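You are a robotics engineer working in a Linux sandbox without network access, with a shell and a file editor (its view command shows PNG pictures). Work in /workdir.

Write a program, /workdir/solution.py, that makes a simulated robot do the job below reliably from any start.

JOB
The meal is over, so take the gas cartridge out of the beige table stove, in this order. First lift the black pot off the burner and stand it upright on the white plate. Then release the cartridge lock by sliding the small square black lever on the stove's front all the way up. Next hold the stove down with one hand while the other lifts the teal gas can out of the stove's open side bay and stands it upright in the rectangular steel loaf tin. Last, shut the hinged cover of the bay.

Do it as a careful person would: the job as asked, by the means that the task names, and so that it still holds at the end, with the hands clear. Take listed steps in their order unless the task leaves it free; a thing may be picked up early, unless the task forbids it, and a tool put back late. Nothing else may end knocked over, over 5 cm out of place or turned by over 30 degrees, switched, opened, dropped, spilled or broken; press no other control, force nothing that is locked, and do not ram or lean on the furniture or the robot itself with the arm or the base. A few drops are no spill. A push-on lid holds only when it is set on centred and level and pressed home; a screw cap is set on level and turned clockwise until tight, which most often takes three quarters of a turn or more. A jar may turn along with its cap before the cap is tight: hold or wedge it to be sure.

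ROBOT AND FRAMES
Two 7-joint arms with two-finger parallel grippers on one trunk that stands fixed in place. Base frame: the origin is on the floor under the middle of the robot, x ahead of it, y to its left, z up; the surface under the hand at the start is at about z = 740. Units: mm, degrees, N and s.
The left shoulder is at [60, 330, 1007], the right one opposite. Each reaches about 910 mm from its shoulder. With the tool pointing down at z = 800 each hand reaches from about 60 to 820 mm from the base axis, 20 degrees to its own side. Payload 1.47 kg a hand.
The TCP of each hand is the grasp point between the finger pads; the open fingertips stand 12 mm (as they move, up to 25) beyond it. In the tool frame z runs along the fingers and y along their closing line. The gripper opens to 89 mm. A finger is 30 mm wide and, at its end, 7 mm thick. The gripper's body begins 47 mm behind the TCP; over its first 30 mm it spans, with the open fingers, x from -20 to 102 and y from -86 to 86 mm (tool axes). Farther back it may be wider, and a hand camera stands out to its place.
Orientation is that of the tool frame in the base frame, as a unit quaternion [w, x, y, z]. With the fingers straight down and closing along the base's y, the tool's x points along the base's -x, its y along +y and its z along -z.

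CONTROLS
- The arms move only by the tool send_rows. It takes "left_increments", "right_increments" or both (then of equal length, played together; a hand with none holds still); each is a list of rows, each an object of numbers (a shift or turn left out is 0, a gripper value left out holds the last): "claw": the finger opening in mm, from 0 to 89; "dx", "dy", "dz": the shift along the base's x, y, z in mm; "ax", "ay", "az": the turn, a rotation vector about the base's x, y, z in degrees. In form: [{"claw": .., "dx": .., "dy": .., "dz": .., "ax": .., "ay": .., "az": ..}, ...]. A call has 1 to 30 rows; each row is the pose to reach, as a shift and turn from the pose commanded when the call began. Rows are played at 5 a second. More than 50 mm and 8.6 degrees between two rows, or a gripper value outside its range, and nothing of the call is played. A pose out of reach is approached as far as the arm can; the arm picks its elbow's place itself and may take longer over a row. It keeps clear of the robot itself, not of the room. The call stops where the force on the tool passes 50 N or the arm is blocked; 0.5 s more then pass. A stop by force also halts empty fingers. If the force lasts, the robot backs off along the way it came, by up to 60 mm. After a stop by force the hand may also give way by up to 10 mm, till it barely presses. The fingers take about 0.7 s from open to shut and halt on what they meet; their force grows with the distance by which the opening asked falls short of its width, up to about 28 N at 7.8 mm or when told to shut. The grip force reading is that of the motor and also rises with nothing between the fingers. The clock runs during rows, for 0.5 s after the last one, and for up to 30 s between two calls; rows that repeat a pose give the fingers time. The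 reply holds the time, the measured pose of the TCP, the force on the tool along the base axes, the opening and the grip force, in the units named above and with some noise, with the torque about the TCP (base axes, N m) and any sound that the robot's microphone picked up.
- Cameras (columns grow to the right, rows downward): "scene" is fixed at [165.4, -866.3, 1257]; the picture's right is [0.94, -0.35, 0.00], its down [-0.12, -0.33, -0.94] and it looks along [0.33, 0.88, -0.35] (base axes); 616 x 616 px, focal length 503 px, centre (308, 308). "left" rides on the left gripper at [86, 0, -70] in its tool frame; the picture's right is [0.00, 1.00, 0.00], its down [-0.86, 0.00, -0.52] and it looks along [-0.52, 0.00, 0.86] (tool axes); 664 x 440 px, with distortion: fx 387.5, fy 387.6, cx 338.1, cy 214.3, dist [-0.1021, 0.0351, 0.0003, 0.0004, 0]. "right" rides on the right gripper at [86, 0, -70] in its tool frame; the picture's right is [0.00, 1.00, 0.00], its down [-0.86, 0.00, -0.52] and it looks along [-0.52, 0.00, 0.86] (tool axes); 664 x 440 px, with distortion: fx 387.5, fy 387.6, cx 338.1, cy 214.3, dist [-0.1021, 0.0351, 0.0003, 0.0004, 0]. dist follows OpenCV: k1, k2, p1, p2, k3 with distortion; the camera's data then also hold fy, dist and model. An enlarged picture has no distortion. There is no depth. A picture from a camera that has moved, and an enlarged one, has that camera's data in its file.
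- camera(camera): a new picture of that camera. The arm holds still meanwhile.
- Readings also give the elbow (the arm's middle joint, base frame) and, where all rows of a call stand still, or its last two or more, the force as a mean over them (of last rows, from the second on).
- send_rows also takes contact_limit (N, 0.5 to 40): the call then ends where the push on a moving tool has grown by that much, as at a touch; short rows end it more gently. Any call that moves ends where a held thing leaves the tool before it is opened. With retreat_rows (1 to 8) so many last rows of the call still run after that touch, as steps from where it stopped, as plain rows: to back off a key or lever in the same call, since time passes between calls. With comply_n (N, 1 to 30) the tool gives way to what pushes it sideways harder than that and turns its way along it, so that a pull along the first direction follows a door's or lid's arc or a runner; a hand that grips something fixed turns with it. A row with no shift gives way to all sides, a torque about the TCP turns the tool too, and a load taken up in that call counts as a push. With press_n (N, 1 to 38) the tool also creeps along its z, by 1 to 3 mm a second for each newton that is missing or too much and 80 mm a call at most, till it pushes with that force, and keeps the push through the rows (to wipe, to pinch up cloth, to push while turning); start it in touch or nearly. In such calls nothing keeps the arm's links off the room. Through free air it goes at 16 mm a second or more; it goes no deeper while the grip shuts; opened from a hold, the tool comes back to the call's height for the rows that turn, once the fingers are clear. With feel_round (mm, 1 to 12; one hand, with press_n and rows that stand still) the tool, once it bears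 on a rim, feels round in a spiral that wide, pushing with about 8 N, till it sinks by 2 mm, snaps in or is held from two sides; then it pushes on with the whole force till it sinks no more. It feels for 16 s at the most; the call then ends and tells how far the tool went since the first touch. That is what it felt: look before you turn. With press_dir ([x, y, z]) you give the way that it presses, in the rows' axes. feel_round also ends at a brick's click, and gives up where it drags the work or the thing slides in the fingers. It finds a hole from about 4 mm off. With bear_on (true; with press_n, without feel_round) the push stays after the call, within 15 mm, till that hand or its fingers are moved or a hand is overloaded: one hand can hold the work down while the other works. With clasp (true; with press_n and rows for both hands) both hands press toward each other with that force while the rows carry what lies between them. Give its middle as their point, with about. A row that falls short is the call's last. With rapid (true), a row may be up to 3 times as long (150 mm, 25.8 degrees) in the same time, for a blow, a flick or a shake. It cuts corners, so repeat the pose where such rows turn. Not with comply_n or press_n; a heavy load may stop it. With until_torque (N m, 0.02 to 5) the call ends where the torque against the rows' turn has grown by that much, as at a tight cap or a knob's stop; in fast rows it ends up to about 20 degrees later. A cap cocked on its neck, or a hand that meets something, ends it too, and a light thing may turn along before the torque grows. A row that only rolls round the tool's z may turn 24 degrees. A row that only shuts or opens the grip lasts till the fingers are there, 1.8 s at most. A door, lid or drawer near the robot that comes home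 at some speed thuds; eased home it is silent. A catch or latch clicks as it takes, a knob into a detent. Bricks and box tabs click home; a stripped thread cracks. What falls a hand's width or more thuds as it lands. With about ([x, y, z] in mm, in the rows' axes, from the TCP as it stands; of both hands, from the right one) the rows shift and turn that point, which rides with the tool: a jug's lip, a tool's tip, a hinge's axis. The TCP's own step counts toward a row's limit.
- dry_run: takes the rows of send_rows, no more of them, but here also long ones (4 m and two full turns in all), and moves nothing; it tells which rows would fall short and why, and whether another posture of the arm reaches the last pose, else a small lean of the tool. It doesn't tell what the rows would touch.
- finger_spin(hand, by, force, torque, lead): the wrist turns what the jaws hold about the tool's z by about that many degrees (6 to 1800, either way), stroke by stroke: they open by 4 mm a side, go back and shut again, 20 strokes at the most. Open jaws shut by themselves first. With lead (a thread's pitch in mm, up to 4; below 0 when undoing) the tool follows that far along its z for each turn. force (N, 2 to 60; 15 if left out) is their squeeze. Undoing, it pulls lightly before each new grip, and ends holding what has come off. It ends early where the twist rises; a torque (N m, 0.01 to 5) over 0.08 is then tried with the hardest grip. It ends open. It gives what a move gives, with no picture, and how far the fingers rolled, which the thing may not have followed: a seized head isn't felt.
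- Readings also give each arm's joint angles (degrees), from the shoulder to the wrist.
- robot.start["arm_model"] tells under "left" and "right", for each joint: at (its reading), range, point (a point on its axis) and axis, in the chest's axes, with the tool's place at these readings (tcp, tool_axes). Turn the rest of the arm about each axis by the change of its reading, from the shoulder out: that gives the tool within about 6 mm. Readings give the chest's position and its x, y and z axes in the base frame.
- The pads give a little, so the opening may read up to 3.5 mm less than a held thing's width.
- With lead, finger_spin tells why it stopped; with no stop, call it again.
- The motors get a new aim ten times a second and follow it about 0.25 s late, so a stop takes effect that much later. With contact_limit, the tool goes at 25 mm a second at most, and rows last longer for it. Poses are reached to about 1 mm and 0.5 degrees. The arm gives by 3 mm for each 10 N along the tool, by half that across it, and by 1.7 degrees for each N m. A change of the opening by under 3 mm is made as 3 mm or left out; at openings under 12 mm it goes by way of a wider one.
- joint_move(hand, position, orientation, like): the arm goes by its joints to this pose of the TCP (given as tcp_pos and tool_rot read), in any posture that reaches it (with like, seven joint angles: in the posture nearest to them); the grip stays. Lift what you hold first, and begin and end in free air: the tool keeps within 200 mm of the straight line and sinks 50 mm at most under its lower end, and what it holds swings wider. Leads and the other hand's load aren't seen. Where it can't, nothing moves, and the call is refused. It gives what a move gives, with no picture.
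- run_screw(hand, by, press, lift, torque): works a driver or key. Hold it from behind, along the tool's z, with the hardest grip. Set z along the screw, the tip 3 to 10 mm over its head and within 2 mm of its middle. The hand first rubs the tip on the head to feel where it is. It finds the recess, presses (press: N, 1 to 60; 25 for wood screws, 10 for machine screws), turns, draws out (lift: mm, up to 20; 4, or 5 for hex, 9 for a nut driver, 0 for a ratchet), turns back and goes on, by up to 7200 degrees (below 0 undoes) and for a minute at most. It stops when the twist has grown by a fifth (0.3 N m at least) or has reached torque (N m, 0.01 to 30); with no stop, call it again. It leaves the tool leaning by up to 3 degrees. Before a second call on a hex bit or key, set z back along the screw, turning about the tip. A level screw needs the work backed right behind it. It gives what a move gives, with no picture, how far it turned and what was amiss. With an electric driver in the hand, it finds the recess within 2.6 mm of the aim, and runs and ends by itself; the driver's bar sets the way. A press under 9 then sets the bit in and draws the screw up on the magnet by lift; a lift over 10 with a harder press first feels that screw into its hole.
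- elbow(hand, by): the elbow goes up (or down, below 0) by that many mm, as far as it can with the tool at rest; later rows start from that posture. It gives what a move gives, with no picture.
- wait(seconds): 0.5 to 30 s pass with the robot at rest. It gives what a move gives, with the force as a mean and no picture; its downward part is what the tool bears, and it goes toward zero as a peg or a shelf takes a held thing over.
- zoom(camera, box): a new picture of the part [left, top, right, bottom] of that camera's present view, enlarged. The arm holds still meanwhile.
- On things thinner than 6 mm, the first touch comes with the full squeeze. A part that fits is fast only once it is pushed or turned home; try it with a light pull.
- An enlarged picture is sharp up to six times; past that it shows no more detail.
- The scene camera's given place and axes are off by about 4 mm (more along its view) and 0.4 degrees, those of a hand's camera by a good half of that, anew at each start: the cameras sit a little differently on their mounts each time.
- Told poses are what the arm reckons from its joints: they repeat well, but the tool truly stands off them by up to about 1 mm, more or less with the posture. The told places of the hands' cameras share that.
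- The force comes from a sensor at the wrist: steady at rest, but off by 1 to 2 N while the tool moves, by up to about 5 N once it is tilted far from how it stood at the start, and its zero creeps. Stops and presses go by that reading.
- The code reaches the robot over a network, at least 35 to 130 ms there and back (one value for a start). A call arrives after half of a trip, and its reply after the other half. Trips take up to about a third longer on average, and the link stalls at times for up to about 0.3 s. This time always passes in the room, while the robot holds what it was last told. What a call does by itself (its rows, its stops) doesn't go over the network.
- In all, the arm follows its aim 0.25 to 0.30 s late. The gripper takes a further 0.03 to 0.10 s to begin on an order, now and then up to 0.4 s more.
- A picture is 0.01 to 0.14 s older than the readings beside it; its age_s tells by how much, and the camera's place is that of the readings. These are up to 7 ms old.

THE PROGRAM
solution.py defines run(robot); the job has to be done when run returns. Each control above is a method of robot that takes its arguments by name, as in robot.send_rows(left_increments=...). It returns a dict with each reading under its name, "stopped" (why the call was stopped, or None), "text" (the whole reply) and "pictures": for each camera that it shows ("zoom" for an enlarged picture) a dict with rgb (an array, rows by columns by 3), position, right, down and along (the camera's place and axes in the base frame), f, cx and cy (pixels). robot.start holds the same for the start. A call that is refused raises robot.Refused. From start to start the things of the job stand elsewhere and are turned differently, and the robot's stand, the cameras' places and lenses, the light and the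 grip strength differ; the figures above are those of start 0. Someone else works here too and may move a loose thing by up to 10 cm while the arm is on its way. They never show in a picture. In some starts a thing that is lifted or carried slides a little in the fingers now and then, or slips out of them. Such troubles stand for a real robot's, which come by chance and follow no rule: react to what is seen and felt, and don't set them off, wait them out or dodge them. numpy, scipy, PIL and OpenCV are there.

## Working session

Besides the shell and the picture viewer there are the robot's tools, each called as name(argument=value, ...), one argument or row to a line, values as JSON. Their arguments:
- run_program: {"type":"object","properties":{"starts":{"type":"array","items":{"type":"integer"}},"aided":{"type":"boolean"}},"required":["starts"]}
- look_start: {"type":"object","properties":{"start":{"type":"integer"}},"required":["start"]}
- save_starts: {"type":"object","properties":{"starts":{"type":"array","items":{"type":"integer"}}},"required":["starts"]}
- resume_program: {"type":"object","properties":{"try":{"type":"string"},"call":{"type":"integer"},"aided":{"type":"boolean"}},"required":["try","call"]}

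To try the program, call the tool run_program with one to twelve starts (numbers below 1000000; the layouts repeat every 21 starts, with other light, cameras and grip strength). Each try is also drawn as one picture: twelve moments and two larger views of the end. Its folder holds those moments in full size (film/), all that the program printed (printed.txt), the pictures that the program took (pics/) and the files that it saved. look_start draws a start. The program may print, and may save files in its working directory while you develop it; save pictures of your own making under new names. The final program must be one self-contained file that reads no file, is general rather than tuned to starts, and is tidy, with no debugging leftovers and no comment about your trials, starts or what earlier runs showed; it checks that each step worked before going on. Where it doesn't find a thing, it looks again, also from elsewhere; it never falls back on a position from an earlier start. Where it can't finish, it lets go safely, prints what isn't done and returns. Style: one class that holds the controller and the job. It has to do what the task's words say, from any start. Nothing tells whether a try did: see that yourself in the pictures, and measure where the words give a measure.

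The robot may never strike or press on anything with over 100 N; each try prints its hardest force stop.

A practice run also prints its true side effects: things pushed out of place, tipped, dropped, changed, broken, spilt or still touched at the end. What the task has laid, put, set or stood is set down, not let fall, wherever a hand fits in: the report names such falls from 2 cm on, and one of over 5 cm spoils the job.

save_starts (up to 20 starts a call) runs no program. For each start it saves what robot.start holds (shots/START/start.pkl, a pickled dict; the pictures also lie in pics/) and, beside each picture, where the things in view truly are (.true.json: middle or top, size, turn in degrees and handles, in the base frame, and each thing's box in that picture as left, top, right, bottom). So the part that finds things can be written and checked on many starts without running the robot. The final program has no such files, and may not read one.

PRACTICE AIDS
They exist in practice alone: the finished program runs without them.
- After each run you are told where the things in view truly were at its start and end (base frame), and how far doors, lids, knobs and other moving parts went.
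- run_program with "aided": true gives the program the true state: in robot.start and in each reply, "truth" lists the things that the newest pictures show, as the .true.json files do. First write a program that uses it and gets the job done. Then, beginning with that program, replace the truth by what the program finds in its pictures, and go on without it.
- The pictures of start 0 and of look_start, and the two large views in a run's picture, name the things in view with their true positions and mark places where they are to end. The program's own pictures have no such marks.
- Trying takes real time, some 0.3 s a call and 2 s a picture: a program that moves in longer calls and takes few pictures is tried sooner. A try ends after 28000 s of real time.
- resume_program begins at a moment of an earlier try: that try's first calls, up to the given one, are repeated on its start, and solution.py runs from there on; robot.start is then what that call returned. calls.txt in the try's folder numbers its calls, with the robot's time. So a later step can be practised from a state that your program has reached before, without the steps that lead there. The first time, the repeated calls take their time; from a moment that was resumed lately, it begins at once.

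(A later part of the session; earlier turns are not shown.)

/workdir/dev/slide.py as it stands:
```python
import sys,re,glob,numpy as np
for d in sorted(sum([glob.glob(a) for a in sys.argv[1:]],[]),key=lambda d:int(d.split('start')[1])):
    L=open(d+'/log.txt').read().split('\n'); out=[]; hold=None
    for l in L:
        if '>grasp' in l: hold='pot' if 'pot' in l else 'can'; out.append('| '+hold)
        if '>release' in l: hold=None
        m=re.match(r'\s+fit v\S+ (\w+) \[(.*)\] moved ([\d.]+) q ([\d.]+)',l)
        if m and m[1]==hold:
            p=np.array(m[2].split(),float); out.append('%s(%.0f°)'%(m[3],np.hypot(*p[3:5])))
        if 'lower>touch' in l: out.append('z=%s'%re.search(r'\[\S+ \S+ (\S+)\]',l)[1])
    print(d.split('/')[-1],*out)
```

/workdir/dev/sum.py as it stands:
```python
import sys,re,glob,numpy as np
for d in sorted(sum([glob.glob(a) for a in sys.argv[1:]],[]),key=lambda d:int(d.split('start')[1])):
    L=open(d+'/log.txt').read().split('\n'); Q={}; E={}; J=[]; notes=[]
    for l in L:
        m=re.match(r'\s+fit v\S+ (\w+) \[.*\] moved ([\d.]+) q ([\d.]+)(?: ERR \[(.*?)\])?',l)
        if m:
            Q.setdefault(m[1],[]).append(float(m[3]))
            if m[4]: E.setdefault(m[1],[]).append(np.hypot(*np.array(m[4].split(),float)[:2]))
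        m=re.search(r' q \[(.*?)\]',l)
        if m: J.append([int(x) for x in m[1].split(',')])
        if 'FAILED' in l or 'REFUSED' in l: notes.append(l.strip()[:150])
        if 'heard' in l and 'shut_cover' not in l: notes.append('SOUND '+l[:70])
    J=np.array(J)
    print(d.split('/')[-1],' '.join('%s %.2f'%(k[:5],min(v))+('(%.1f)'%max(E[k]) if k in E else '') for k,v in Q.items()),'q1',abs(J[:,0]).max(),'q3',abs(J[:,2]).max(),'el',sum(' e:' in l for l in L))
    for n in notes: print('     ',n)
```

run_program(
  starts=[200,201,202,203,204,205,206,207,208,209,210,211],
)

```text
start 200: the program ran to its end; ended at 183 s after 131 calls; force stops 0; side effects: none; picture: runs/017_start200/film.png
truly, at the start (base frame, mm): earthenware pot middle [395.0, 61.0, 887.0], turned 87.0 degrees; lunch plate middle [857.0, 162.0, 751.0], turned -36.0 degrees; gas can lock lever middle [249.0, -24.0, 774.0], slid to 25.0 (shut 0.0, open 25.0); table gas stove middle [393.0, 16.0, 794.0], turned -93.0 degrees; butane can middle [389.0, -100.0, 844.0], turned 87.0 degrees; steel loaf tin middle [616.0, 53.0, 770.0], turned 30.0 degrees; gas can cover middle [387.0, -162.0, 870.0], turned to 110.0 degrees (shut 0.0, open 110.0); gas can claw middle [332.0, -85.0, 818.0], slid to 50.0 (shut 0.0, open 50.0); gas regulator pin middle [283.0, -95.0, 784.0], slid to 0.0 (shut 0.0, open 2.0); chilli middle [409.0, -310.0, 752.0], turned 102.0 degrees; bamboo basket middle [455.0, -320.0, 758.0], turned 90.0 degrees; chilli middle [440.0, -312.0, 752.0], turned 98.0 degrees; chilli middle [470.0, -314.0, 752.0], turned 94.0 degrees; table gas stove knob knob middle [247.0, -92.0, 783.0], turned to 0.0 degrees (shut 0.0, open 150.0); chilli middle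 [500.0, -316.0, 752.0], turned 90.0 degrees; rice bowl middle [380.0, 350.0, 768.0], turned 90.0 degrees
truly, at the end (base frame, mm): earthenware pot middle [855.0, 160.0, 787.0], turned 118.0 degrees; lunch plate middle [856.0, 162.0, 751.0], turned -36.0 degrees; gas can lock lever middle [249.0, -25.0, 799.0], slid to 0.1 (shut 0.0, open 25.0); table gas stove middle [393.0, 16.0, 794.0], turned -93.0 degrees; butane can middle [616.0, 53.0, 836.0], turned 143.0 degrees; steel loaf tin middle [616.0, 53.0, 770.0], turned 30.0 degrees; gas can cover middle [390.0, -100.0, 824.0], turned to -0.0 degrees (shut 0.0, open 110.0); rice bowl middle [380.0, 350.0, 768.0], turned 90.0 degrees; chilli middle [409.0, -310.0, 752.0], turned 102.0 degrees; chilli middle [440.0, -312.0, 752.0], turned 98.0 degrees; bamboo basket middle [455.0, -320.0, 758.0], turned 90.0 degrees; chilli middle [470.0, -314.0, 752.0], turned 94.0 degrees; chilli middle [500.0, -316.0, 752.0], turned 90.0 degrees; gas can claw middle [334.0, -35.0, 818.0], slid to 0.2 (shut 0.0, open 50.0); gas regulator pin middle [283.0, -95.0, 784.0], slid to 0.0 (shut 0.0, open 2.0); spoon middle [399.0, 450.0, 743.0], turned 8.0 degrees
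truly, parts that move: gas can lock lever slides from 0 (shut) to 25 (open) mm: 25 at the start, 0 to 25 on the way, 0.1 at the end; gas can cover turns from 0 (shut) to 110 (open) degrees: 110 at the start, -0 to 110 on the way, -0 at the end; gas can claw slides from 0 (shut) to 50 (open) mm: 50 at the start, 0 to 50 on the way, 0.2 at the end; gas regulator pin slides from 0 (shut) to 2 (open) mm: 0 at the start, 0 to 0 on the way, 0 at the end; table gas stove knob knob turns from 0 (shut) to 150 (open) degrees: 0 at the start, 0 to 0 on the way, 0 at the end
The pot is on the plate, the gas can is in the tin and the cover is shut.

start 201: the program ran to its end; ended at 185 s after 131 calls; force stops 0; side effects: none; picture: runs/017_start201/film.png
truly, at the start (base frame, mm): earthenware pot middle [450.0, 95.0, 887.0], turned 90.0 degrees; lunch plate middle [779.0, 93.0, 751.0], turned 169.0 degrees; gas can lock lever middle [308.0, 3.0, 774.0], slid to 25.0 (shut 0.0, open 25.0); table gas stove middle [450.0, 50.0, 794.0], turned -90.0 degrees; butane can middle [452.0, -67.0, 844.0], turned 90.0 degrees; steel loaf tin middle [868.0, -128.0, 770.0], turned -31.0 degrees; gas can cover middle [453.0, -128.0, 870.0], turned to 110.0 degrees (shut 0.0, open 110.0); gas can claw middle [394.0, -54.0, 818.0], slid to 50.0 (shut 0.0, open 50.0); table gas stove knob knob middle [309.0, -65.0, 783.0], turned to 0.0 degrees (shut 0.0, open 150.0); rice bowl middle [430.0, 300.0, 768.0], turned 90.0 degrees; chilli middle [459.0, -361.0, 752.0], turned 102.0 degrees
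truly, at the end (base frame, mm): earthenware pot middle [776.0, 93.0, 787.0], turned 111.0 degrees; lunch plate middle [778.0, 91.0, 751.0], turned 170.0 degrees; gas can lock lever middle [309.0, 2.0, 799.0], slid to 0.1 (shut 0.0, open 25.0); table gas stove middle [450.0, 50.0, 794.0], turned -90.0 degrees; butane can middle [868.0, -128.0, 836.0], turned 122.0 degrees; steel loaf tin middle [868.0, -128.0, 770.0], turned -32.0 degrees; gas can cover middle [453.0, -66.0, 824.0], turned to -0.0 degrees (shut 0.0, open 110.0); rice bowl middle [430.0, 300.0, 768.0], turned 90.0 degrees; chilli middle [459.0, -361.0, 752.0], turned 102.0 degrees; chilli middle [490.0, -363.0, 752.0], turned 98.0 degrees; bamboo basket middle [505.0, -370.0, 758.0], turned 90.0 degrees; chilli middle [520.0, -365.0, 752.0], turned 94.0 degrees; spoon middle [449.0, 400.0, 743.0], turned 8.0 degrees; chopstick middle [450.0, 440.0, 741.0], turned 8.0 degrees; chilli middle [550.0, -366.0, 752.0], turned 90.0 degrees; chopstick middle [450.0, 456.0, 741.0], turned 8.0 degrees
truly, parts that move: gas can lock lever slides from 0 (shut) to 25 (open) mm: 25 at the start, -0 to 25 on the way, 0.1 at the end; gas can cover turns from 0 (shut) to 110 (open) degrees: 110 at the start, -0 to 110 on the way, -0 at the end; gas can claw slides from 0 (shut) to 50 (open) mm: 50 at the start, -0 to 50 on the way, 0.2 at the end; table gas stove knob knob turns from 0 (shut) to 150 (open) degrees: 0 at the start, 0 to 0 on the way, 0 at the end; gas regulator pin slides from 0 (shut) to 2 (open) mm: 0 at the start, 0 to 0 on the way, 0 at the end
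The pot is on the plate, the gas can is in the tin and the cover is shut.

start 202: the program ran to its end; ended at 185 s after 131 calls; force stops 0; side effects: none; picture: runs/017_start202/film.png
truly, at the start (base frame, mm): earthenware pot middle [334.0, 73.0, 887.0], turned 93.0 degrees; lunch plate middle [606.0, 7.0, 751.0], turned -76.0 degrees; gas can lock lever middle [199.0, -28.0, 774.0], slid to 25.0 (shut 0.0, open 25.0); table gas stove middle [337.0, 28.0, 794.0], turned -86.0 degrees; butane can middle [346.0, -88.0, 844.0], turned 93.0 degrees; steel loaf tin middle [872.0, -16.0, 770.0], turned -175.0 degrees; gas can cover middle [351.0, -149.0, 870.0], turned to 110.0 degrees (shut 0.0, open 110.0); gas can claw middle [287.0, -79.0, 818.0], slid to 50.0 (shut 0.0, open 50.0); table gas stove knob knob middle [203.0, -95.0, 783.0], turned to 0.0 degrees (shut 0.0, open 150.0); rice bowl middle [380.0, 350.0, 768.0], turned 90.0 degrees; chilli middle [409.0, -311.0, 752.0], turned 102.0 degrees; chilli middle [440.0, -313.0, 752.0], turned 98.0 degrees; bamboo basket middle [455.0, -320.0, 758.0], turned 90.0 degrees; chilli middle [470.0, -315.0, 752.0], turned 94.0 degrees; chilli middle [500.0, -316.0, 752.0], turned 90.0 degrees
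truly, at the end (base frame, mm): earthenware pot middle [604.0, 5.0, 787.0], turned 99.0 degrees; lunch plate middle [606.0, 7.0, 751.0], turned -76.0 degrees; gas can lock lever middle [199.0, -28.0, 799.0], slid to 0.2 (shut 0.0, open 25.0); table gas stove middle [337.0, 28.0, 794.0], turned -86.0 degrees; butane can middle [873.0, -16.0, 836.0], turned 129.0 degrees; steel loaf tin middle [872.0, -16.0, 770.0], turned -175.0 degrees; gas can cover middle [347.0, -87.0, 824.0], turned to -0.0 degrees (shut 0.0, open 110.0); rice bowl middle [380.0, 350.0, 768.0], turned 90.0 degrees; chilli middle [409.0, -311.0, 752.0], turned 102.0 degrees; chilli middle [440.0, -313.0, 752.0], turned 98.0 degrees; bamboo basket middle [455.0, -320.0, 758.0], turned 90.0 degrees; chilli middle [470.0, -315.0, 752.0], turned 94.0 degrees; chilli middle [500.0, -316.0, 752.0], turned 90.0 degrees; spoon middle [399.0, 450.0, 743.0], turned 8.0 degrees; gas can claw middle [284.0, -30.0, 818.0], slid to 0.4 (shut 0.0, open 50.0); chopstick middle [400.0, 490.0, 741.0], turned 8.0 degrees
truly, parts that move: gas can lock lever slides from 0 (shut) to 25 (open) mm: 25 at the start, 0.1 to 25 on the way, 0.2 at the end; gas can cover turns from 0 (shut) to 110 (open) degrees: 110 at the start, -0 to 110 on the way, -0 at the end; gas can claw slides from 0 (shut) to 50 (open) mm: 50 at the start, 0.2 to 50 on the way, 0.4 at the end; table gas stove knob knob turns from 0 (shut) to 150 (open) degrees: 0 at the start, 0 to 0 on the way, 0 at the end; gas regulator pin slides from 0 (shut) to 2 (open) mm: 0 at the start, 0 to 0 on the way, 0 at the end
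The pot is on the plate, the gas can is in the tin and the cover is shut.

start 203: the program ran to its end; ended at 185 s after 130 calls; force stops 0; side effects: none; picture: runs/017_start203/film.png
truly, at the start (base frame, mm): earthenware pot middle [400.0, 95.0, 887.0], turned 90.0 degrees; lunch plate middle [803.0, 107.0, 751.0], turned -21.0 degrees; gas can lock lever middle [258.0, 3.0, 774.0], slid to 25.0 (shut 0.0, open 25.0); table gas stove middle [400.0, 50.0, 794.0], turned -90.0 degrees; butane can middle [402.0, -66.0, 844.0], turned 90.0 degrees; steel loaf tin middle [767.0, -260.0, 770.0], turned 109.0 degrees; gas can cover middle [403.0, -128.0, 870.0], turned to 110.0 degrees (shut 0.0, open 110.0); gas can claw middle [344.0, -54.0, 818.0], slid to 50.0 (shut 0.0, open 50.0); chilli middle [409.0, -360.0, 752.0], turned 102.0 degrees; gas regulator pin middle [296.0, -66.0, 784.0], slid to 0.0 (shut 0.0, open 2.0); chilli middle [440.0, -362.0, 752.0], turned 98.0 degrees; bamboo basket middle [455.0, -370.0, 758.0], turned 90.0 degrees; chilli middle [470.0, -364.0, 752.0], turned 94.0 degrees; table gas stove knob knob middle [259.0, -65.0, 783.0], turned to 0.0 degrees (shut 0.0, open 150.0); chilli middle [500.0, -366.0, 752.0], turned 90.0 degrees; rice bowl middle [380.0, 300.0, 768.0], turned 90.0 degrees
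truly, at the end (base frame, mm): earthenware pot middle [802.0, 105.0, 787.0], turned 113.0 degrees; lunch plate middle [802.0, 107.0, 751.0], turned -21.0 degrees; gas can lock lever middle [258.0, 1.0, 799.0], slid to 0.2 (shut 0.0, open 25.0); table gas stove middle [400.0, 50.0, 794.0], turned -90.0 degrees; butane can middle [767.0, -260.0, 836.0], turned 114.0 degrees; steel loaf tin middle [767.0, -260.0, 770.0], turned 109.0 degrees; gas can cover middle [403.0, -66.0, 824.0], turned to -0.0 degrees (shut 0.0, open 110.0); rice bowl middle [380.0, 300.0, 768.0], turned 90.0 degrees; chilli middle [409.0, -360.0, 752.0], turned 102.0 degrees; chilli middle [440.0, -362.0, 752.0], turned 98.0 degrees; bamboo basket middle [455.0, -370.0, 758.0], turned 90.0 degrees; chilli middle [470.0, -364.0, 752.0], turned 94.0 degrees; chilli middle [500.0, -366.0, 752.0], turned 90.0 degrees; spoon middle [399.0, 400.0, 743.0], turned 8.0 degrees; chopstick middle [400.0, 440.0, 741.0], turned 8.0 degrees; chopstick middle [400.0, 456.0, 741.0], turned 8.0 degrees
truly, parts that move: gas can lock lever slides from 0 (shut) to 25 (open) mm: 25 at the start, 0.1 to 25 on the way, 0.2 at the end; gas can cover turns from 0 (shut) to 110 (open) degrees: 110 at the start, -0 to 110 on the way, -0 at the end; gas can claw slides from 0 (shut) to 50 (open) mm: 50 at the start, 0.1 to 50 on the way, 0.3 at the end; gas regulator pin slides from 0 (shut) to 2 (open) mm: 0 at the start, 0 to 0 on the way, 0 at the end; table gas stove knob knob turns from 0 (shut) to 150 (open) degrees: 0 at the start, 0 to 0 on the way, 0 at the end
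The pot is on the plate, the gas can is in the tin and the cover is shut.

start 204: the program ran to its end; ended at 181 s after 130 calls; force stops 0; side effects: none; picture: runs/017_start204/film.png
truly, at the start (base frame, mm): earthenware pot middle [450.0, 145.0, 887.0], turned 90.0 degrees; lunch plate middle [692.0, 224.0, 751.0], turned -7.0 degrees; gas can lock lever middle [308.0, 53.0, 774.0], slid to 25.0 (shut 0.0, open 25.0); table gas stove middle [450.0, 100.0, 794.0], turned -90.0 degrees; butane can middle [452.0, -17.0, 844.0], turned 90.0 degrees; steel loaf tin middle [759.0, -98.0, 770.0], turned -68.0 degrees; gas can cover middle [453.0, -78.0, 870.0], turned to 110.0 degrees (shut 0.0, open 110.0); gas can claw middle [394.0, -4.0, 818.0], slid to 50.0 (shut 0.0, open 50.0); table gas stove knob knob middle [309.0, -15.0, 783.0], turned to 0.0 degrees (shut 0.0, open 150.0); chilli middle [459.0, -311.0, 752.0], turned 102.0 degrees; chilli middle [490.0, -313.0, 752.0], turned 98.0 degrees; bamboo basket middle [505.0, -320.0, 758.0], turned 90.0 degrees; chilli middle [520.0, -315.0, 752.0], turned 94.0 degrees; chilli middle [550.0, -316.0, 752.0], turned 90.0 degrees; rice bowl middle [430.0, 350.0, 768.0], turned 90.0 degrees
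truly, at the end (base frame, mm): earthenware pot middle [691.0, 223.0, 787.0], turned 121.0 degrees; lunch plate middle [691.0, 224.0, 751.0], turned -7.0 degrees; gas can lock lever middle [309.0, 52.0, 799.0], slid to 0.1 (shut 0.0, open 25.0); table gas stove middle [450.0, 100.0, 794.0], turned -90.0 degrees; butane can middle [759.0, -97.0, 836.0], turned 127.0 degrees; steel loaf tin middle [759.0, -98.0, 770.0], turned -68.0 degrees; gas can cover middle [453.0, -16.0, 824.0], turned to -0.0 degrees (shut 0.0, open 110.0); rice bowl middle [430.0, 350.0, 768.0], turned 90.0 degrees; chilli middle [459.0, -311.0, 752.0], turned 102.0 degrees; chilli middle [490.0, -313.0, 752.0], turned 98.0 degrees; bamboo basket middle [505.0, -320.0, 758.0], turned 90.0 degrees; chilli middle [520.0, -315.0, 752.0], turned 94.0 degrees; gas can claw middle [394.0, 46.0, 818.0], slid to 0.2 (shut 0.0, open 50.0); chilli middle [550.0, -316.0, 752.0], turned 90.0 degrees; spoon middle [449.0, 450.0, 743.0], turned 8.0 degrees; chopstick middle [450.0, 490.0, 741.0], turned 8.0 degrees
truly, parts that move: gas can lock lever slides from 0 (shut) to 25 (open) mm: 25 at the start, 0 to 25 on the way, 0.1 at the end; gas can cover turns from 0 (shut) to 110 (open) degrees: 110 at the start, -0 to 110 on the way, -0 at the end; gas can claw slides from 0 (shut) to 50 (open) mm: 50 at the start, 0 to 50 on the way, 0.2 at the end; table gas stove knob knob turns from 0 (shut) to 150 (open) degrees: 0 at the start, 0 to 0 on the way, 0 at the end; gas regulator pin slides from 0 (shut) to 2 (open) mm: 0 at the start, 0 to 0 on the way, 0 at the end
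The pot is on the plate, the gas can is in the tin and the cover is shut.

start 205: the program ran to its end; ended at 182 s after 130 calls; force stops 0; side effects: none; picture: runs/017_start205/film.png
truly, at the start (base frame, mm): earthenware pot middle [431.0, 52.0, 887.0], turned 86.0 degrees; lunch plate middle [872.0, 153.0, 751.0], turned 89.0 degrees; gas can lock lever middle [283.0, -30.0, 774.0], slid to 25.0 (shut 0.0, open 25.0); table gas stove middle [428.0, 7.0, 794.0], turned -94.0 degrees; butane can middle [421.0, -109.0, 844.0], turned 86.0 degrees; steel loaf tin middle [755.0, -92.0, 770.0], turned 152.0 degrees; gas can cover middle [417.0, -171.0, 870.0], turned to 110.0 degrees (shut 0.0, open 110.0); gas can claw middle [364.0, -92.0, 818.0], slid to 50.0 (shut 0.0, open 50.0); table gas stove knob knob middle [279.0, -97.0, 783.0], turned to 0.0 degrees (shut 0.0, open 150.0); rice bowl middle [380.0, 300.0, 768.0], turned 90.0 degrees; chilli middle [409.0, -361.0, 752.0], turned 102.0 degrees; chilli middle [440.0, -363.0, 752.0], turned 98.0 degrees; bamboo basket middle [455.0, -370.0, 758.0], turned 90.0 degrees; chilli middle [470.0, -365.0, 752.0], turned 94.0 degrees; chilli middle [500.0, -366.0, 752.0], turned 90.0 degrees
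truly, at the end (base frame, mm): earthenware pot middle [871.0, 150.0, 787.0], turned 117.0 degrees; lunch plate middle [872.0, 153.0, 751.0], turned 89.0 degrees; gas can lock lever middle [283.0, -30.0, 799.0], slid to 0.1 (shut 0.0, open 25.0); table gas stove middle [428.0, 7.0, 794.0], turned -94.0 degrees; butane can middle [756.0, -92.0, 836.0], turned 127.0 degrees; steel loaf tin middle [755.0, -92.0, 770.0], turned 152.0 degrees; gas can cover middle [422.0, -109.0, 824.0], turned to -0.0 degrees (shut 0.0, open 110.0); rice bowl middle [380.0, 300.0, 768.0], turned 90.0 degrees; chilli middle [409.0, -361.0, 752.0], turned 102.0 degrees; chilli middle [440.0, -363.0, 752.0], turned 98.0 degrees; bamboo basket middle [455.0, -370.0, 758.0], turned 90.0 degrees; chilli middle [470.0, -365.0, 752.0], turned 94.0 degrees; chilli middle [500.0, -366.0, 752.0], turned 90.0 degrees; spoon middle [399.0, 400.0, 743.0], turned 8.0 degrees; gas can claw middle [368.0, -43.0, 818.0], slid to 0.2 (shut 0.0, open 50.0); gas regulator pin middle [315.0, -102.0, 784.0], slid to 0.0 (shut 0.0, open 2.0)
truly, parts that move: gas can lock lever slides from 0 (shut) to 25 (open) mm: 25 at the start, 0 to 25 on the way, 0.1 at the end; gas can cover turns from 0 (shut) to 110 (open) degrees: 110 at the start, -0 to 110 on the way, -0 at the end; gas can claw slides from 0 (shut) to 50 (open) mm: 50 at the start, 0 to 50 on the way, 0.2 at the end; table gas stove knob knob turns from 0 (shut) to 150 (open) degrees: 0 at the start, 0 to 0 on the way, 0 at the end; gas regulator pin slides from 0 (shut) to 2 (open) mm: 0 at the start, 0 to 0 on the way, 0 at the end
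The pot is on the plate, the gas can is in the tin and the cover is shut.

start 206: the program ran to its end; ended at 187 s after 132 calls; force stops 0; side effects: none; picture: runs/017_start206/film.png
truly, at the start (base frame, mm): earthenware pot middle [450.0, 145.0, 887.0], turned 90.0 degrees; lunch plate middle [764.0, 109.0, 751.0], turned -11.0 degrees; gas can lock lever middle [308.0, 53.0, 774.0], slid to 25.0 (shut 0.0, open 25.0); table gas stove middle [450.0, 100.0, 794.0], turned -90.0 degrees; butane can middle [452.0, -16.0, 844.0], turned 90.0 degrees; steel loaf tin middle [818.0, -141.0, 770.0], turned -128.0 degrees; gas can cover middle [453.0, -78.0, 870.0], turned to 110.0 degrees (shut 0.0, open 110.0); rice bowl middle [430.0, 350.0, 768.0], turned 90.0 degrees; gas can claw middle [394.0, -4.0, 818.0], slid to 50.0 (shut 0.0, open 50.0); gas regulator pin middle [346.0, -16.0, 784.0], slid to 0.0 (shut 0.0, open 2.0); table gas stove knob knob middle [309.0, -15.0, 783.0], turned to 0.0 degrees (shut 0.0, open 150.0); spoon middle [449.0, 450.0, 743.0], turned 8.0 degrees; chopstick middle [450.0, 490.0, 741.0], turned 8.0 degrees; chopstick middle [450.0, 506.0, 741.0], turned 8.0 degrees; chilli middle [459.0, -310.0, 752.0], turned 102.0 degrees; chilli middle [490.0, -312.0, 752.0], turned 98.0 degrees
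truly, at the end (base frame, mm): earthenware pot middle [762.0, 107.0, 787.0], turned 112.0 degrees; lunch plate middle [763.0, 109.0, 751.0], turned -11.0 degrees; gas can lock lever middle [309.0, 52.0, 799.0], slid to 0.1 (shut 0.0, open 25.0); table gas stove middle [450.0, 100.0, 794.0], turned -90.0 degrees; butane can middle [818.0, -140.0, 836.0], turned 122.0 degrees; steel loaf tin middle [818.0, -141.0, 770.0], turned -128.0 degrees; gas can cover middle [453.0, -16.0, 824.0], turned to -0.0 degrees (shut 0.0, open 110.0); rice bowl middle [430.0, 350.0, 768.0], turned 90.0 degrees; chilli middle [459.0, -310.0, 752.0], turned 102.0 degrees; chilli middle [490.0, -312.0, 752.0], turned 98.0 degrees; bamboo basket middle [505.0, -320.0, 758.0], turned 90.0 degrees; chilli middle [520.0, -314.0, 752.0], turned 94.0 degrees; gas can claw middle [394.0, 46.0, 818.0], slid to 0.2 (shut 0.0, open 50.0); chilli middle [550.0, -316.0, 752.0], turned 90.0 degrees; spoon middle [449.0, 450.0, 743.0], turned 8.0 degrees; chopstick middle [450.0, 490.0, 741.0], turned 8.0 degrees
truly, parts that move: gas can lock lever slides from 0 (shut) to 25 (open) mm: 25 at the start, 0 to 25 on the way, 0.1 at the end; gas can cover turns from 0 (shut) to 110 (open) degrees: 110 at the start, -0 to 110 on the way, -0 at the end; gas can claw slides from 0 (shut) to 50 (open) mm: 50 at the start, 0 to 50 on the way, 0.2 at the end; gas regulator pin slides from 0 (shut) to 2 (open) mm: 0 at the start, 0 to 0 on the way, 0 at the end; table gas stove knob knob turns from 0 (shut) to 150 (open) degrees: 0 at the start, 0 to 0 on the way, 0 at the end
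The pot is on the plate, the gas can is in the tin and the cover is shut.

start 207: the program ran to its end; ended at 188 s after 131 calls; force stops 0; side effects: none; picture: runs/017_start207/film.png
truly, at the start (base frame, mm): earthenware pot middle [500.0, 95.0, 887.0], turned 90.0 degrees; lunch plate middle [751.0, 123.0, 751.0], turned 84.0 degrees; gas can lock lever middle [358.0, 3.0, 774.0], slid to 25.0 (shut 0.0, open 25.0); table gas stove middle [500.0, 50.0, 794.0], turned -90.0 degrees; butane can middle [502.0, -66.0, 844.0], turned 90.0 degrees; steel loaf tin middle [783.0, -146.0, 770.0], turned 148.0 degrees; gas can cover middle [503.0, -128.0, 870.0], turned to 110.0 degrees (shut 0.0, open 110.0); rice bowl middle [480.0, 300.0, 768.0], turned 90.0 degrees; gas can claw middle [444.0, -54.0, 818.0], slid to 50.0 (shut 0.0, open 50.0); table gas stove knob knob middle [359.0, -65.0, 783.0], turned to 0.0 degrees (shut 0.0, open 150.0); spoon middle [499.0, 400.0, 743.0], turned 8.0 degrees; chopstick middle [500.0, 440.0, 741.0], turned 8.0 degrees; chopstick middle [500.0, 456.0, 741.0], turned 8.0 degrees
truly, at the end (base frame, mm): earthenware pot middle [750.0, 121.0, 787.0], turned 113.0 degrees; lunch plate middle [750.0, 123.0, 751.0], turned 84.0 degrees; gas can lock lever middle [359.0, 3.0, 799.0], slid to 0.1 (shut 0.0, open 25.0); table gas stove middle [500.0, 50.0, 794.0], turned -90.0 degrees; butane can middle [783.0, -147.0, 836.0], turned 123.0 degrees; steel loaf tin middle [783.0, -146.0, 770.0], turned 148.0 degrees; gas can cover middle [503.0, -65.0, 824.0], turned to -0.0 degrees (shut 0.0, open 110.0); rice bowl middle [480.0, 300.0, 768.0], turned 90.0 degrees; chilli middle [509.0, -360.0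, 752.0], turned 102.0 degrees; chilli middle [540.0, -362.0, 752.0], turned 98.0 degrees; bamboo basket middle [555.0, -370.0, 758.0], turned 90.0 degrees; gas regulator pin middle [396.0, -66.0, 784.0], slid to -0.0 (shut 0.0, open 2.0); chopstick middle [500.0, 440.0, 741.0], turned 8.0 degrees; chilli middle [570.0, -364.0, 752.0], turned 94.0 degrees; table gas stove knob knob middle [359.0, -65.0, 783.0], turned to 0.0 degrees (shut 0.0, open 150.0); spoon middle [499.0, 400.0, 743.0], turned 8.0 degrees
truly, parts that move: gas can lock lever slides from 0 (shut) to 25 (open) mm: 25 at the start, -0 to 25 on the way, 0.1 at the end; gas can cover turns from 0 (shut) to 110 (open) degrees: 110 at the start, -0 to 110 on the way, -0 at the end; gas can claw slides from 0 (shut) to 50 (open) mm: 50 at the start, -0 to 50 on the way, 0.2 at the end; table gas stove knob knob turns from 0 (shut) to 150 (open) degrees: 0 at the start, 0 to 0 on the way, 0 at the end; gas regulator pin slides from 0 (shut) to 2 (open) mm: 0 at the start, 0 to 0 on the way, -0 at the end
The pot is on the plate, the gas can is in the tin and the cover is shut.

start 208: the program ran to its end; ended at 177 s after 132 calls; force stops 0; side effects: none; picture: runs/017_start208/film.png
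truly, at the start (base frame, mm): earthenware pot middle [446.0, 77.0, 887.0], turned 88.0 degrees; lunch plate middle [720.0, 86.0, 751.0], turned 111.0 degrees; gas can lock lever middle [301.0, -10.0, 774.0], slid to 25.0 (shut 0.0, open 25.0); table gas stove middle [444.0, 32.0, 794.0], turned -92.0 degrees; butane can middle [441.0, -84.0, 844.0], turned 88.0 degrees; steel loaf tin middle [757.0, -151.0, 770.0], turned 23.0 degrees; gas can cover middle [440.0, -146.0, 870.0], turned to 110.0 degrees (shut 0.0, open 110.0); gas can claw middle [384.0, -69.0, 818.0], slid to 50.0 (shut 0.0, open 50.0); gas regulator pin middle [335.0, -80.0, 784.0], slid to 0.0 (shut 0.0, open 2.0); table gas stove knob knob middle [299.0, -77.0, 783.0], turned to 0.0 degrees (shut 0.0, open 150.0); chilli middle [459.0, -360.0, 752.0], turned 102.0 degrees; chilli middle [490.0, -362.0, 752.0], turned 98.0 degrees; bamboo basket middle [505.0, -370.0, 758.0], turned 90.0 degrees; chilli middle [520.0, -364.0, 752.0], turned 94.0 degrees; rice bowl middle [430.0, 300.0, 768.0], turned 90.0 degrees; chilli middle [550.0, -366.0, 752.0], turned 90.0 degrees
truly, at the end (base frame, mm): earthenware pot middle [718.0, 83.0, 787.0], turned 109.0 degrees; lunch plate middle [720.0, 86.0, 751.0], turned 111.0 degrees; gas can lock lever middle [301.0, -10.0, 799.0], slid to 0.1 (shut 0.0, open 25.0); table gas stove middle [444.0, 32.0, 794.0], turned -92.0 degrees; butane can middle [757.0, -150.0, 836.0], turned 123.0 degrees; steel loaf tin middle [757.0, -151.0, 770.0], turned 23.0 degrees; gas can cover middle [442.0, -83.0, 824.0], turned to -0.0 degrees (shut 0.0, open 110.0); rice bowl middle [430.0, 300.0, 768.0], turned 90.0 degrees; chilli middle [459.0, -360.0, 752.0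], turned 102.0 degrees; chilli middle [490.0, -362.0, 752.0], turned 98.0 degrees; bamboo basket middle [505.0, -370.0, 758.0], turned 90.0 degrees; chilli middle [520.0, -364.0, 752.0], turned 94.0 degrees; spoon middle [449.0, 400.0, 743.0], turned 8.0 degrees; chopstick middle [450.0, 440.0, 741.0], turned 8.0 degrees; chilli middle [550.0, -366.0, 752.0], turned 90.0 degrees; gas regulator pin middle [335.0, -80.0, 784.0], slid to 0.0 (shut 0.0, open 2.0)
truly, parts that move: gas can lock lever slides from 0 (shut) to 25 (open) mm: 25 at the start, 0 to 25 on the way, 0.1 at the end; gas can cover turns from 0 (shut) to 110 (open) degrees: 110 at the start, -0 to 110 on the way, -0 at the end; gas can claw slides from 0 (shut) to 50 (open) mm: 50 at the start, 0 to 50 on the way, 0.2 at the end; gas regulator pin slides from 0 (shut) to 2 (open) mm: 0 at the start, 0 to 0 on the way, 0 at the end; table gas stove knob knob turns from 0 (shut) to 150 (open) degrees: 0 at the start, 0 to 0 on the way, 0 at the end
The pot is on the plate, the gas can is in the tin and the cover is shut.

start 209: the program ran to its end; ended at 188 s after 131 calls; force stops 0; side effects: none; picture: runs/017_start209/film.png
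truly, at the start (base frame, mm): earthenware pot middle [410.0, 24.0, 887.0], turned 93.0 degrees; lunch plate middle [810.0, -11.0, 751.0], turned 178.0 degrees; gas can lock lever middle [275.0, -77.0, 774.0], slid to 25.0 (shut 0.0, open 25.0); table gas stove middle [413.0, -21.0, 794.0], turned -87.0 degrees; butane can middle [422.0, -137.0, 844.0], turned 93.0 degrees; steel loaf tin middle [838.0, -234.0, 770.0], turned -156.0 degrees; gas can cover middle [426.0, -198.0, 870.0], turned to 110.0 degrees (shut 0.0, open 110.0); gas can claw middle [363.0, -128.0, 818.0], slid to 50.0 (shut 0.0, open 50.0); gas regulator pin middle [316.0, -143.0, 784.0], slid to 0.0 (shut 0.0, open 2.0); table gas stove knob knob middle [279.0, -144.0, 783.0], turned to 0.0 degrees (shut 0.0, open 150.0); rice bowl middle [380.0, 250.0, 768.0], turned 90.0 degrees; chilli middle [409.0, -410.0, 752.0], turned 102.0 degrees; chilli middle [440.0, -412.0, 752.0], turned 98.0 degrees; bamboo basket middle [455.0, -420.0, 758.0], turned 90.0 degrees; chilli middle [470.0, -414.0, 752.0], turned 94.0 degrees; chilli middle [500.0, -416.0, 752.0], turned 90.0 degrees
truly, at the end (base frame, mm): earthenware pot middle [809.0, -12.0, 787.0], turned 106.0 degrees; lunch plate middle [809.0, -10.0, 751.0], turned 178.0 degrees; gas can lock lever middle [275.0, -77.0, 799.0], slid to 0.3 (shut 0.0, open 25.0); table gas stove middle [413.0, -21.0, 794.0], turned -87.0 degrees; butane can middle [838.0, -235.0, 836.0], turned 115.0 degrees; steel loaf tin middle [838.0, -234.0, 770.0], turned -156.0 degrees; gas can cover middle [423.0, -136.0, 824.0], turned to -0.0 degrees (shut 0.0, open 110.0); rice bowl middle [380.0, 250.0, 768.0], turned 90.0 degrees; gas can claw middle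 [360.0, -79.0, 818.0], slid to 0.7 (shut 0.0, open 50.0); gas regulator pin middle [316.0, -144.0, 784.0], slid to 0.0 (shut 0.0, open 2.0); spoon middle [399.0, 350.0, 743.0], turned 8.0 degrees; chilli middle [409.0, -410.0, 752.0], turned 102.0 degrees; chopstick middle [400.0, 390.0, 741.0], turned 8.0 degrees; table gas stove knob knob middle [279.0, -144.0, 783.0], turned to 0.0 degrees (shut 0.0, open 150.0); chilli middle [440.0, -412.0, 752.0], turned 98.0 degrees; bamboo basket middle [455.0, -420.0, 758.0], turned 90.0 degrees
truly, parts that move: gas can lock lever slides from 0 (shut) to 25 (open) mm: 25 at the start, 0.2 to 25 on the way, 0.3 at the end; gas can cover turns from 0 (shut) to 110 (open) degrees: 110 at the start, -0 to 110 on the way, -0 at the end; gas can claw slides from 0 (shut) to 50 (open) mm: 50 at the start, 0.5 to 50 on the way, 0.7 at the end; gas regulator pin slides from 0 (shut) to 2 (open) mm: 0 at the start, 0 to 0 on the way, 0 at the end; table gas stove knob knob turns from 0 (shut) to 150 (open) degrees: 0 at the start, 0 to 0 on the way, 0 at the end
The pot is on the plate, the gas can is in the tin and the cover is shut.

start 210: the program ran to its end; ended at 177 s after 130 calls; force stops 0; side effects: none; picture: runs/017_start210/film.png
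truly, at the start (base frame, mm): earthenware pot middle [450.0, 95.0, 887.0], turned 90.0 degrees; lunch plate middle [817.0, -47.0, 751.0], turned 83.0 degrees; gas can lock lever middle [308.0, 3.0, 774.0], slid to 25.0 (shut 0.0, open 25.0); table gas stove middle [450.0, 50.0, 794.0], turned -90.0 degrees; butane can middle [452.0, -66.0, 844.0], turned 90.0 degrees; steel loaf tin middle [768.0, -244.0, 770.0], turned 2.0 degrees; gas can cover middle [453.0, -128.0, 870.0], turned to 110.0 degrees (shut 0.0, open 110.0); gas can claw middle [394.0, -54.0, 818.0], slid to 50.0 (shut 0.0, open 50.0); rice bowl middle [430.0, 300.0, 768.0], turned 90.0 degrees; gas regulator pin middle [346.0, -66.0, 784.0], slid to 0.0 (shut 0.0, open 2.0); table gas stove knob knob middle [309.0, -65.0, 783.0], turned to 0.0 degrees (shut 0.0, open 150.0); chilli middle [459.0, -360.0, 752.0], turned 102.0 degrees; chilli middle [490.0, -362.0, 752.0], turned 98.0 degrees; bamboo basket middle [505.0, -370.0, 758.0], turned 90.0 degrees; chilli middle [520.0, -364.0, 752.0], turned 94.0 degrees; chilli middle [550.0, -366.0, 752.0], turned 90.0 degrees
truly, at the end (base frame, mm): earthenware pot middle [816.0, -48.0, 787.0], turned 103.0 degrees; lunch plate middle [817.0, -46.0, 751.0], turned 83.0 degrees; gas can lock lever middle [309.0, 3.0, 799.0], slid to 0.1 (shut 0.0, open 25.0); table gas stove middle [450.0, 50.0, 794.0], turned -90.0 degrees; butane can middle [768.0, -243.0, 836.0], turned 115.0 degrees; steel loaf tin middle [768.0, -244.0, 770.0], turned 2.0 degrees; gas can cover middle [453.0, -65.0, 824.0], turned to -0.0 degrees (shut 0.0, open 110.0); rice bowl middle [430.0, 300.0, 768.0], turned 90.0 degrees; chilli middle [459.0, -360.0, 752.0], turned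 102.0 degrees; chilli middle [490.0, -362.0, 752.0], turned 98.0 degrees; bamboo basket middle [505.0, -370.0, 758.0], turned 90.0 degrees; chilli middle [520.0, -364.0, 752.0], turned 94.0 degrees; spoon middle [449.0, 400.0, 743.0], turned 8.0 degrees; chopstick middle [450.0, 440.0, 741.0], turned 8.0 degrees; chilli middle [550.0, -366.0, 752.0], turned 90.0 degrees; chopstick middle [450.0, 456.0, 741.0], turned 8.0 degrees
truly, parts that move: gas can lock lever slides from 0 (shut) to 25 (open) mm: 25 at the start, 0 to 25 on the way, 0.1 at the end; gas can cover turns from 0 (shut) to 110 (open) degrees: 110 at the start, -0 to 110 on the way, -0 at the end; gas can claw slides from 0 (shut) to 50 (open) mm: 50 at the start, 0 to 50 on the way, 0.2 at the end; gas regulator pin slides from 0 (shut) to 2 (open) mm: 0 at the start, 0 to 0 on the way, 0 at the end; table gas stove knob knob turns from 0 (shut) to 150 (open) degrees: 0 at the start, 0 to 0 on the way, 0 at the end
The pot is on the plate, the gas can is in the tin and the cover is shut.

start 211: the program ran to its end; ended at 188 s after 130 calls; force stops 0; side effects: none; picture: runs/017_start211/film.png
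truly, at the start (base frame, mm): earthenware pot middle [400.0, 145.0, 887.0], turned 90.0 degrees; lunch plate middle [764.0, 134.0, 751.0], turned 166.0 degrees; table gas stove middle [400.0, 100.0, 794.0], turned -90.0 degrees; butane can middle [402.0, -16.0, 844.0], turned 90.0 degrees; steel loaf tin middle [764.0, -155.0, 770.0], turned -79.0 degrees; gas can cover middle [403.0, -78.0, 870.0], turned to 110.0 degrees (shut 0.0, open 110.0); gas can claw middle [344.0, -4.0, 818.0], slid to 50.0 (shut 0.0, open 50.0); chilli middle [409.0, -310.0, 752.0], turned 102.0 degrees; bamboo basket middle [455.0, -320.0, 758.0], turned 90.0 degrees; chilli middle [440.0, -312.0, 752.0], turned 98.0 degrees; rice bowl middle [380.0, 350.0, 768.0], turned 90.0 degrees; chilli middle [470.0, -314.0, 752.0], turned 94.0 degrees; chilli middle [500.0, -316.0, 752.0], turned 90.0 degrees; table gas stove knob knob middle [259.0, -15.0, 783.0], turned to 0.0 degrees (shut 0.0, open 150.0); spoon middle [399.0, 450.0, 743.0], turned 8.0 degrees
truly, at the end (base frame, mm): earthenware pot middle [763.0, 132.0, 787.0], turned 114.0 degrees; lunch plate middle [764.0, 134.0, 751.0], turned 166.0 degrees; gas can lock lever middle [259.0, 52.0, 799.0], slid to 0.1 (shut 0.0, open 25.0); table gas stove middle [400.0, 100.0, 794.0], turned -90.0 degrees; butane can middle [764.0, -154.0, 836.0], turned 122.0 degrees; steel loaf tin middle [764.0, -155.0, 770.0], turned -79.0 degrees; gas can cover middle [403.0, -16.0, 824.0], turned to -0.0 degrees (shut 0.0, open 110.0); rice bowl middle [380.0, 350.0, 768.0], turned 90.0 degrees; chilli middle [409.0, -310.0, 752.0], turned 102.0 degrees; chilli middle [440.0, -312.0, 752.0], turned 98.0 degrees; bamboo basket middle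 [455.0, -320.0, 758.0], turned 90.0 degrees; chilli middle [470.0, -314.0, 752.0], turned 94.0 degrees; chilli middle [500.0, -316.0, 752.0], turned 90.0 degrees; gas can claw middle [344.0, 46.0, 818.0], slid to 0.2 (shut 0.0, open 50.0); spoon middle [399.0, 450.0, 743.0], turned 8.0 degrees; chopstick middle [400.0, 490.0, 741.0], turned 8.0 degrees
truly, parts that move: gas can cover turns from 0 (shut) to 110 (open) degrees: 110 at the start, -0 to 110 on the way, -0 at the end; gas can claw slides from 0 (shut) to 50 (open) mm: 50 at the start, -0 to 50 on the way, 0.2 at the end; table gas stove knob knob turns from 0 (shut) to 150 (open) degrees: 0 at the start, 0 to 0 on the way, 0 at the end; gas can lock lever slides from 0 (shut) to 25 (open) mm: 25 at the start, 0 to 25 on the way, 0.1 at the end; gas regulator pin slides from 0 (shut) to 2 (open) mm: 0 at the start, 0 to 0 on the way, 0 at the end
The pot is on the plate, the gas can is in the tin and the cover is shut.
```

```bash
cd /workdir; python3 dev/sum.py 'runs/017_*'; python3 dev/slide.py 'runs/017_*'
```

```text
017_start200 stove 0.38 plate 0.87 tin 0.47 pot 0.50 claw 0.14 can 0.61 handl 0.78 bay 0.06 q1 72 q3 37 el 1
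017_start201 stove 0.36 plate 0.78 tin 0.60 pot 0.31 claw 0.12 can 0.60 handl 0.87 bay 0.06 q1 62 q3 47 el 2
017_start202 stove 0.36 plate 0.81 tin 0.64 pot 0.57 claw 0.21 can 0.65 handl 0.89 bay 0.06 q1 76 q3 49 el 2
017_start203 stove 0.38 plate 0.90 tin 0.10 pot 0.51 claw 0.13 can 0.67 handl 0.85 bay 0.06 q1 72 q3 49 el 2
017_start204 stove 0.36 plate 0.83 tin 0.56 pot 0.53 claw 0.16 can 0.65 handl 0.87 bay 0.07 q1 72 q3 40 el 2
017_start205 stove 0.39 plate 0.90 tin 0.44 pot 0.53 claw 0.16 can 0.71 handl 0.86 bay 0.06 q1 63 q3 42 el 1
017_start206 stove 0.65 plate 0.81 tin 0.45 pot 0.52 claw 0.12 can 0.55 handl 0.79 bay 0.07 q1 72 q3 47 el 1
      REFUSED j:move_pot>find_plate>look_at_plate>travel it found no way there; nothing moved
017_start207 stove 0.65 plate 0.68 tin 0.57 pot 0.53 claw 0.15 can 0.65 handl 0.83 bay 0.06 q1 58 q3 38 el 2
017_start208 stove 0.37 plate 0.83 tin 0.69 pot 0.53 claw 0.17 can 0.20 handl 0.88 bay 0.06 q1 62 q3 40 el 2
017_start209 stove 0.44 plate 0.87 tin 0.66 pot 0.59 claw 0.20 can 0.68 handl 0.88 bay 0.06 q1 62 q3 51 el 1
017_start210 stove 0.37 plate 0.89 tin 0.63 pot 0.56 claw 0.24 can 0.72 handl 0.90 bay 0.07 q1 62 q3 43 el 1
017_start211 stove 0.67 plate 0.89 tin 0.52 pot 0.53 claw 0.20 can 0.68 handl 0.87 bay 0.06 q1 78 q3 49 el 2
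017_start200 | pot 1.5(1°) 3.4(1°) z=808.5 2.2(1°) | can 0.8(0°) 0.9(0°) 0.2(0°) z=889.5
017_start201 | pot 23.5(3°) 32.0(7°) 18.7(1°) 36.9(18°) z=844.1 7.5(2°) | can 22.7(0°) 5.0(0°) 0.3(0°) z=917.3
017_start202 | pot 2.9(1°) 1.4(0°) z=809.2 2.3(1°) | can 2.3(0°) 0.9(0°) 0.6(0°) z=890.8
017_start203 | pot 3.5(0°) 2.1(1°) z=808.7 1.1(0°) | can 0.8(0°) 0.5(0°) 0.2(0°) z=888.5
017_start204 | pot 1.0(1°) 3.4(1°) z=807.4 3.2(1°) | can 1.0(0°) 0.5(0°) 0.4(0°) z=889.2
017_start205 | pot 15.6(5°) 2.9(1°) z=820.5 2.8(2°) | can 1.1(0°) 1.0(0°) 0.2(0°) z=889.8
017_start206 | pot 1.8(1°) 3.2(1°) z=807.9 2.3(1°) | can 0.4(0°) 0.6(0°) 9.7(0°) z=898.1
017_start207 | pot 4.2(1°) 3.0(1°) z=811.5 2.2(1°) | can 1.1(0°) 0.5(0°) 4.5(1°) z=892.0
017_start208 | pot 1.4(1°) 2.8(2°) z=808.5 2.0(1°) | can 12.2(2°) 29.8(5°) 29.8(1°) 4.6(1°) 0.2(0°) z=922.9
017_start209 | pot 7.1(2°) 1.7(2°) z=815.0 1.0(2°) | can 10.5(0°) 0.2(0°) 2.4(0°) z=903.2
017_start210 | pot 1.7(1°) 1.1(1°) z=808.6 2.3(1°) | can 0.3(0°) 0.3(0°) 11.2(1°) z=901.2
017_start211 | pot 2.8(1°) 2.6(1°) z=809.7 2.3(1°) | can 1.2(0°) 0.2(0°) 0.4(0°) z=889.9
```

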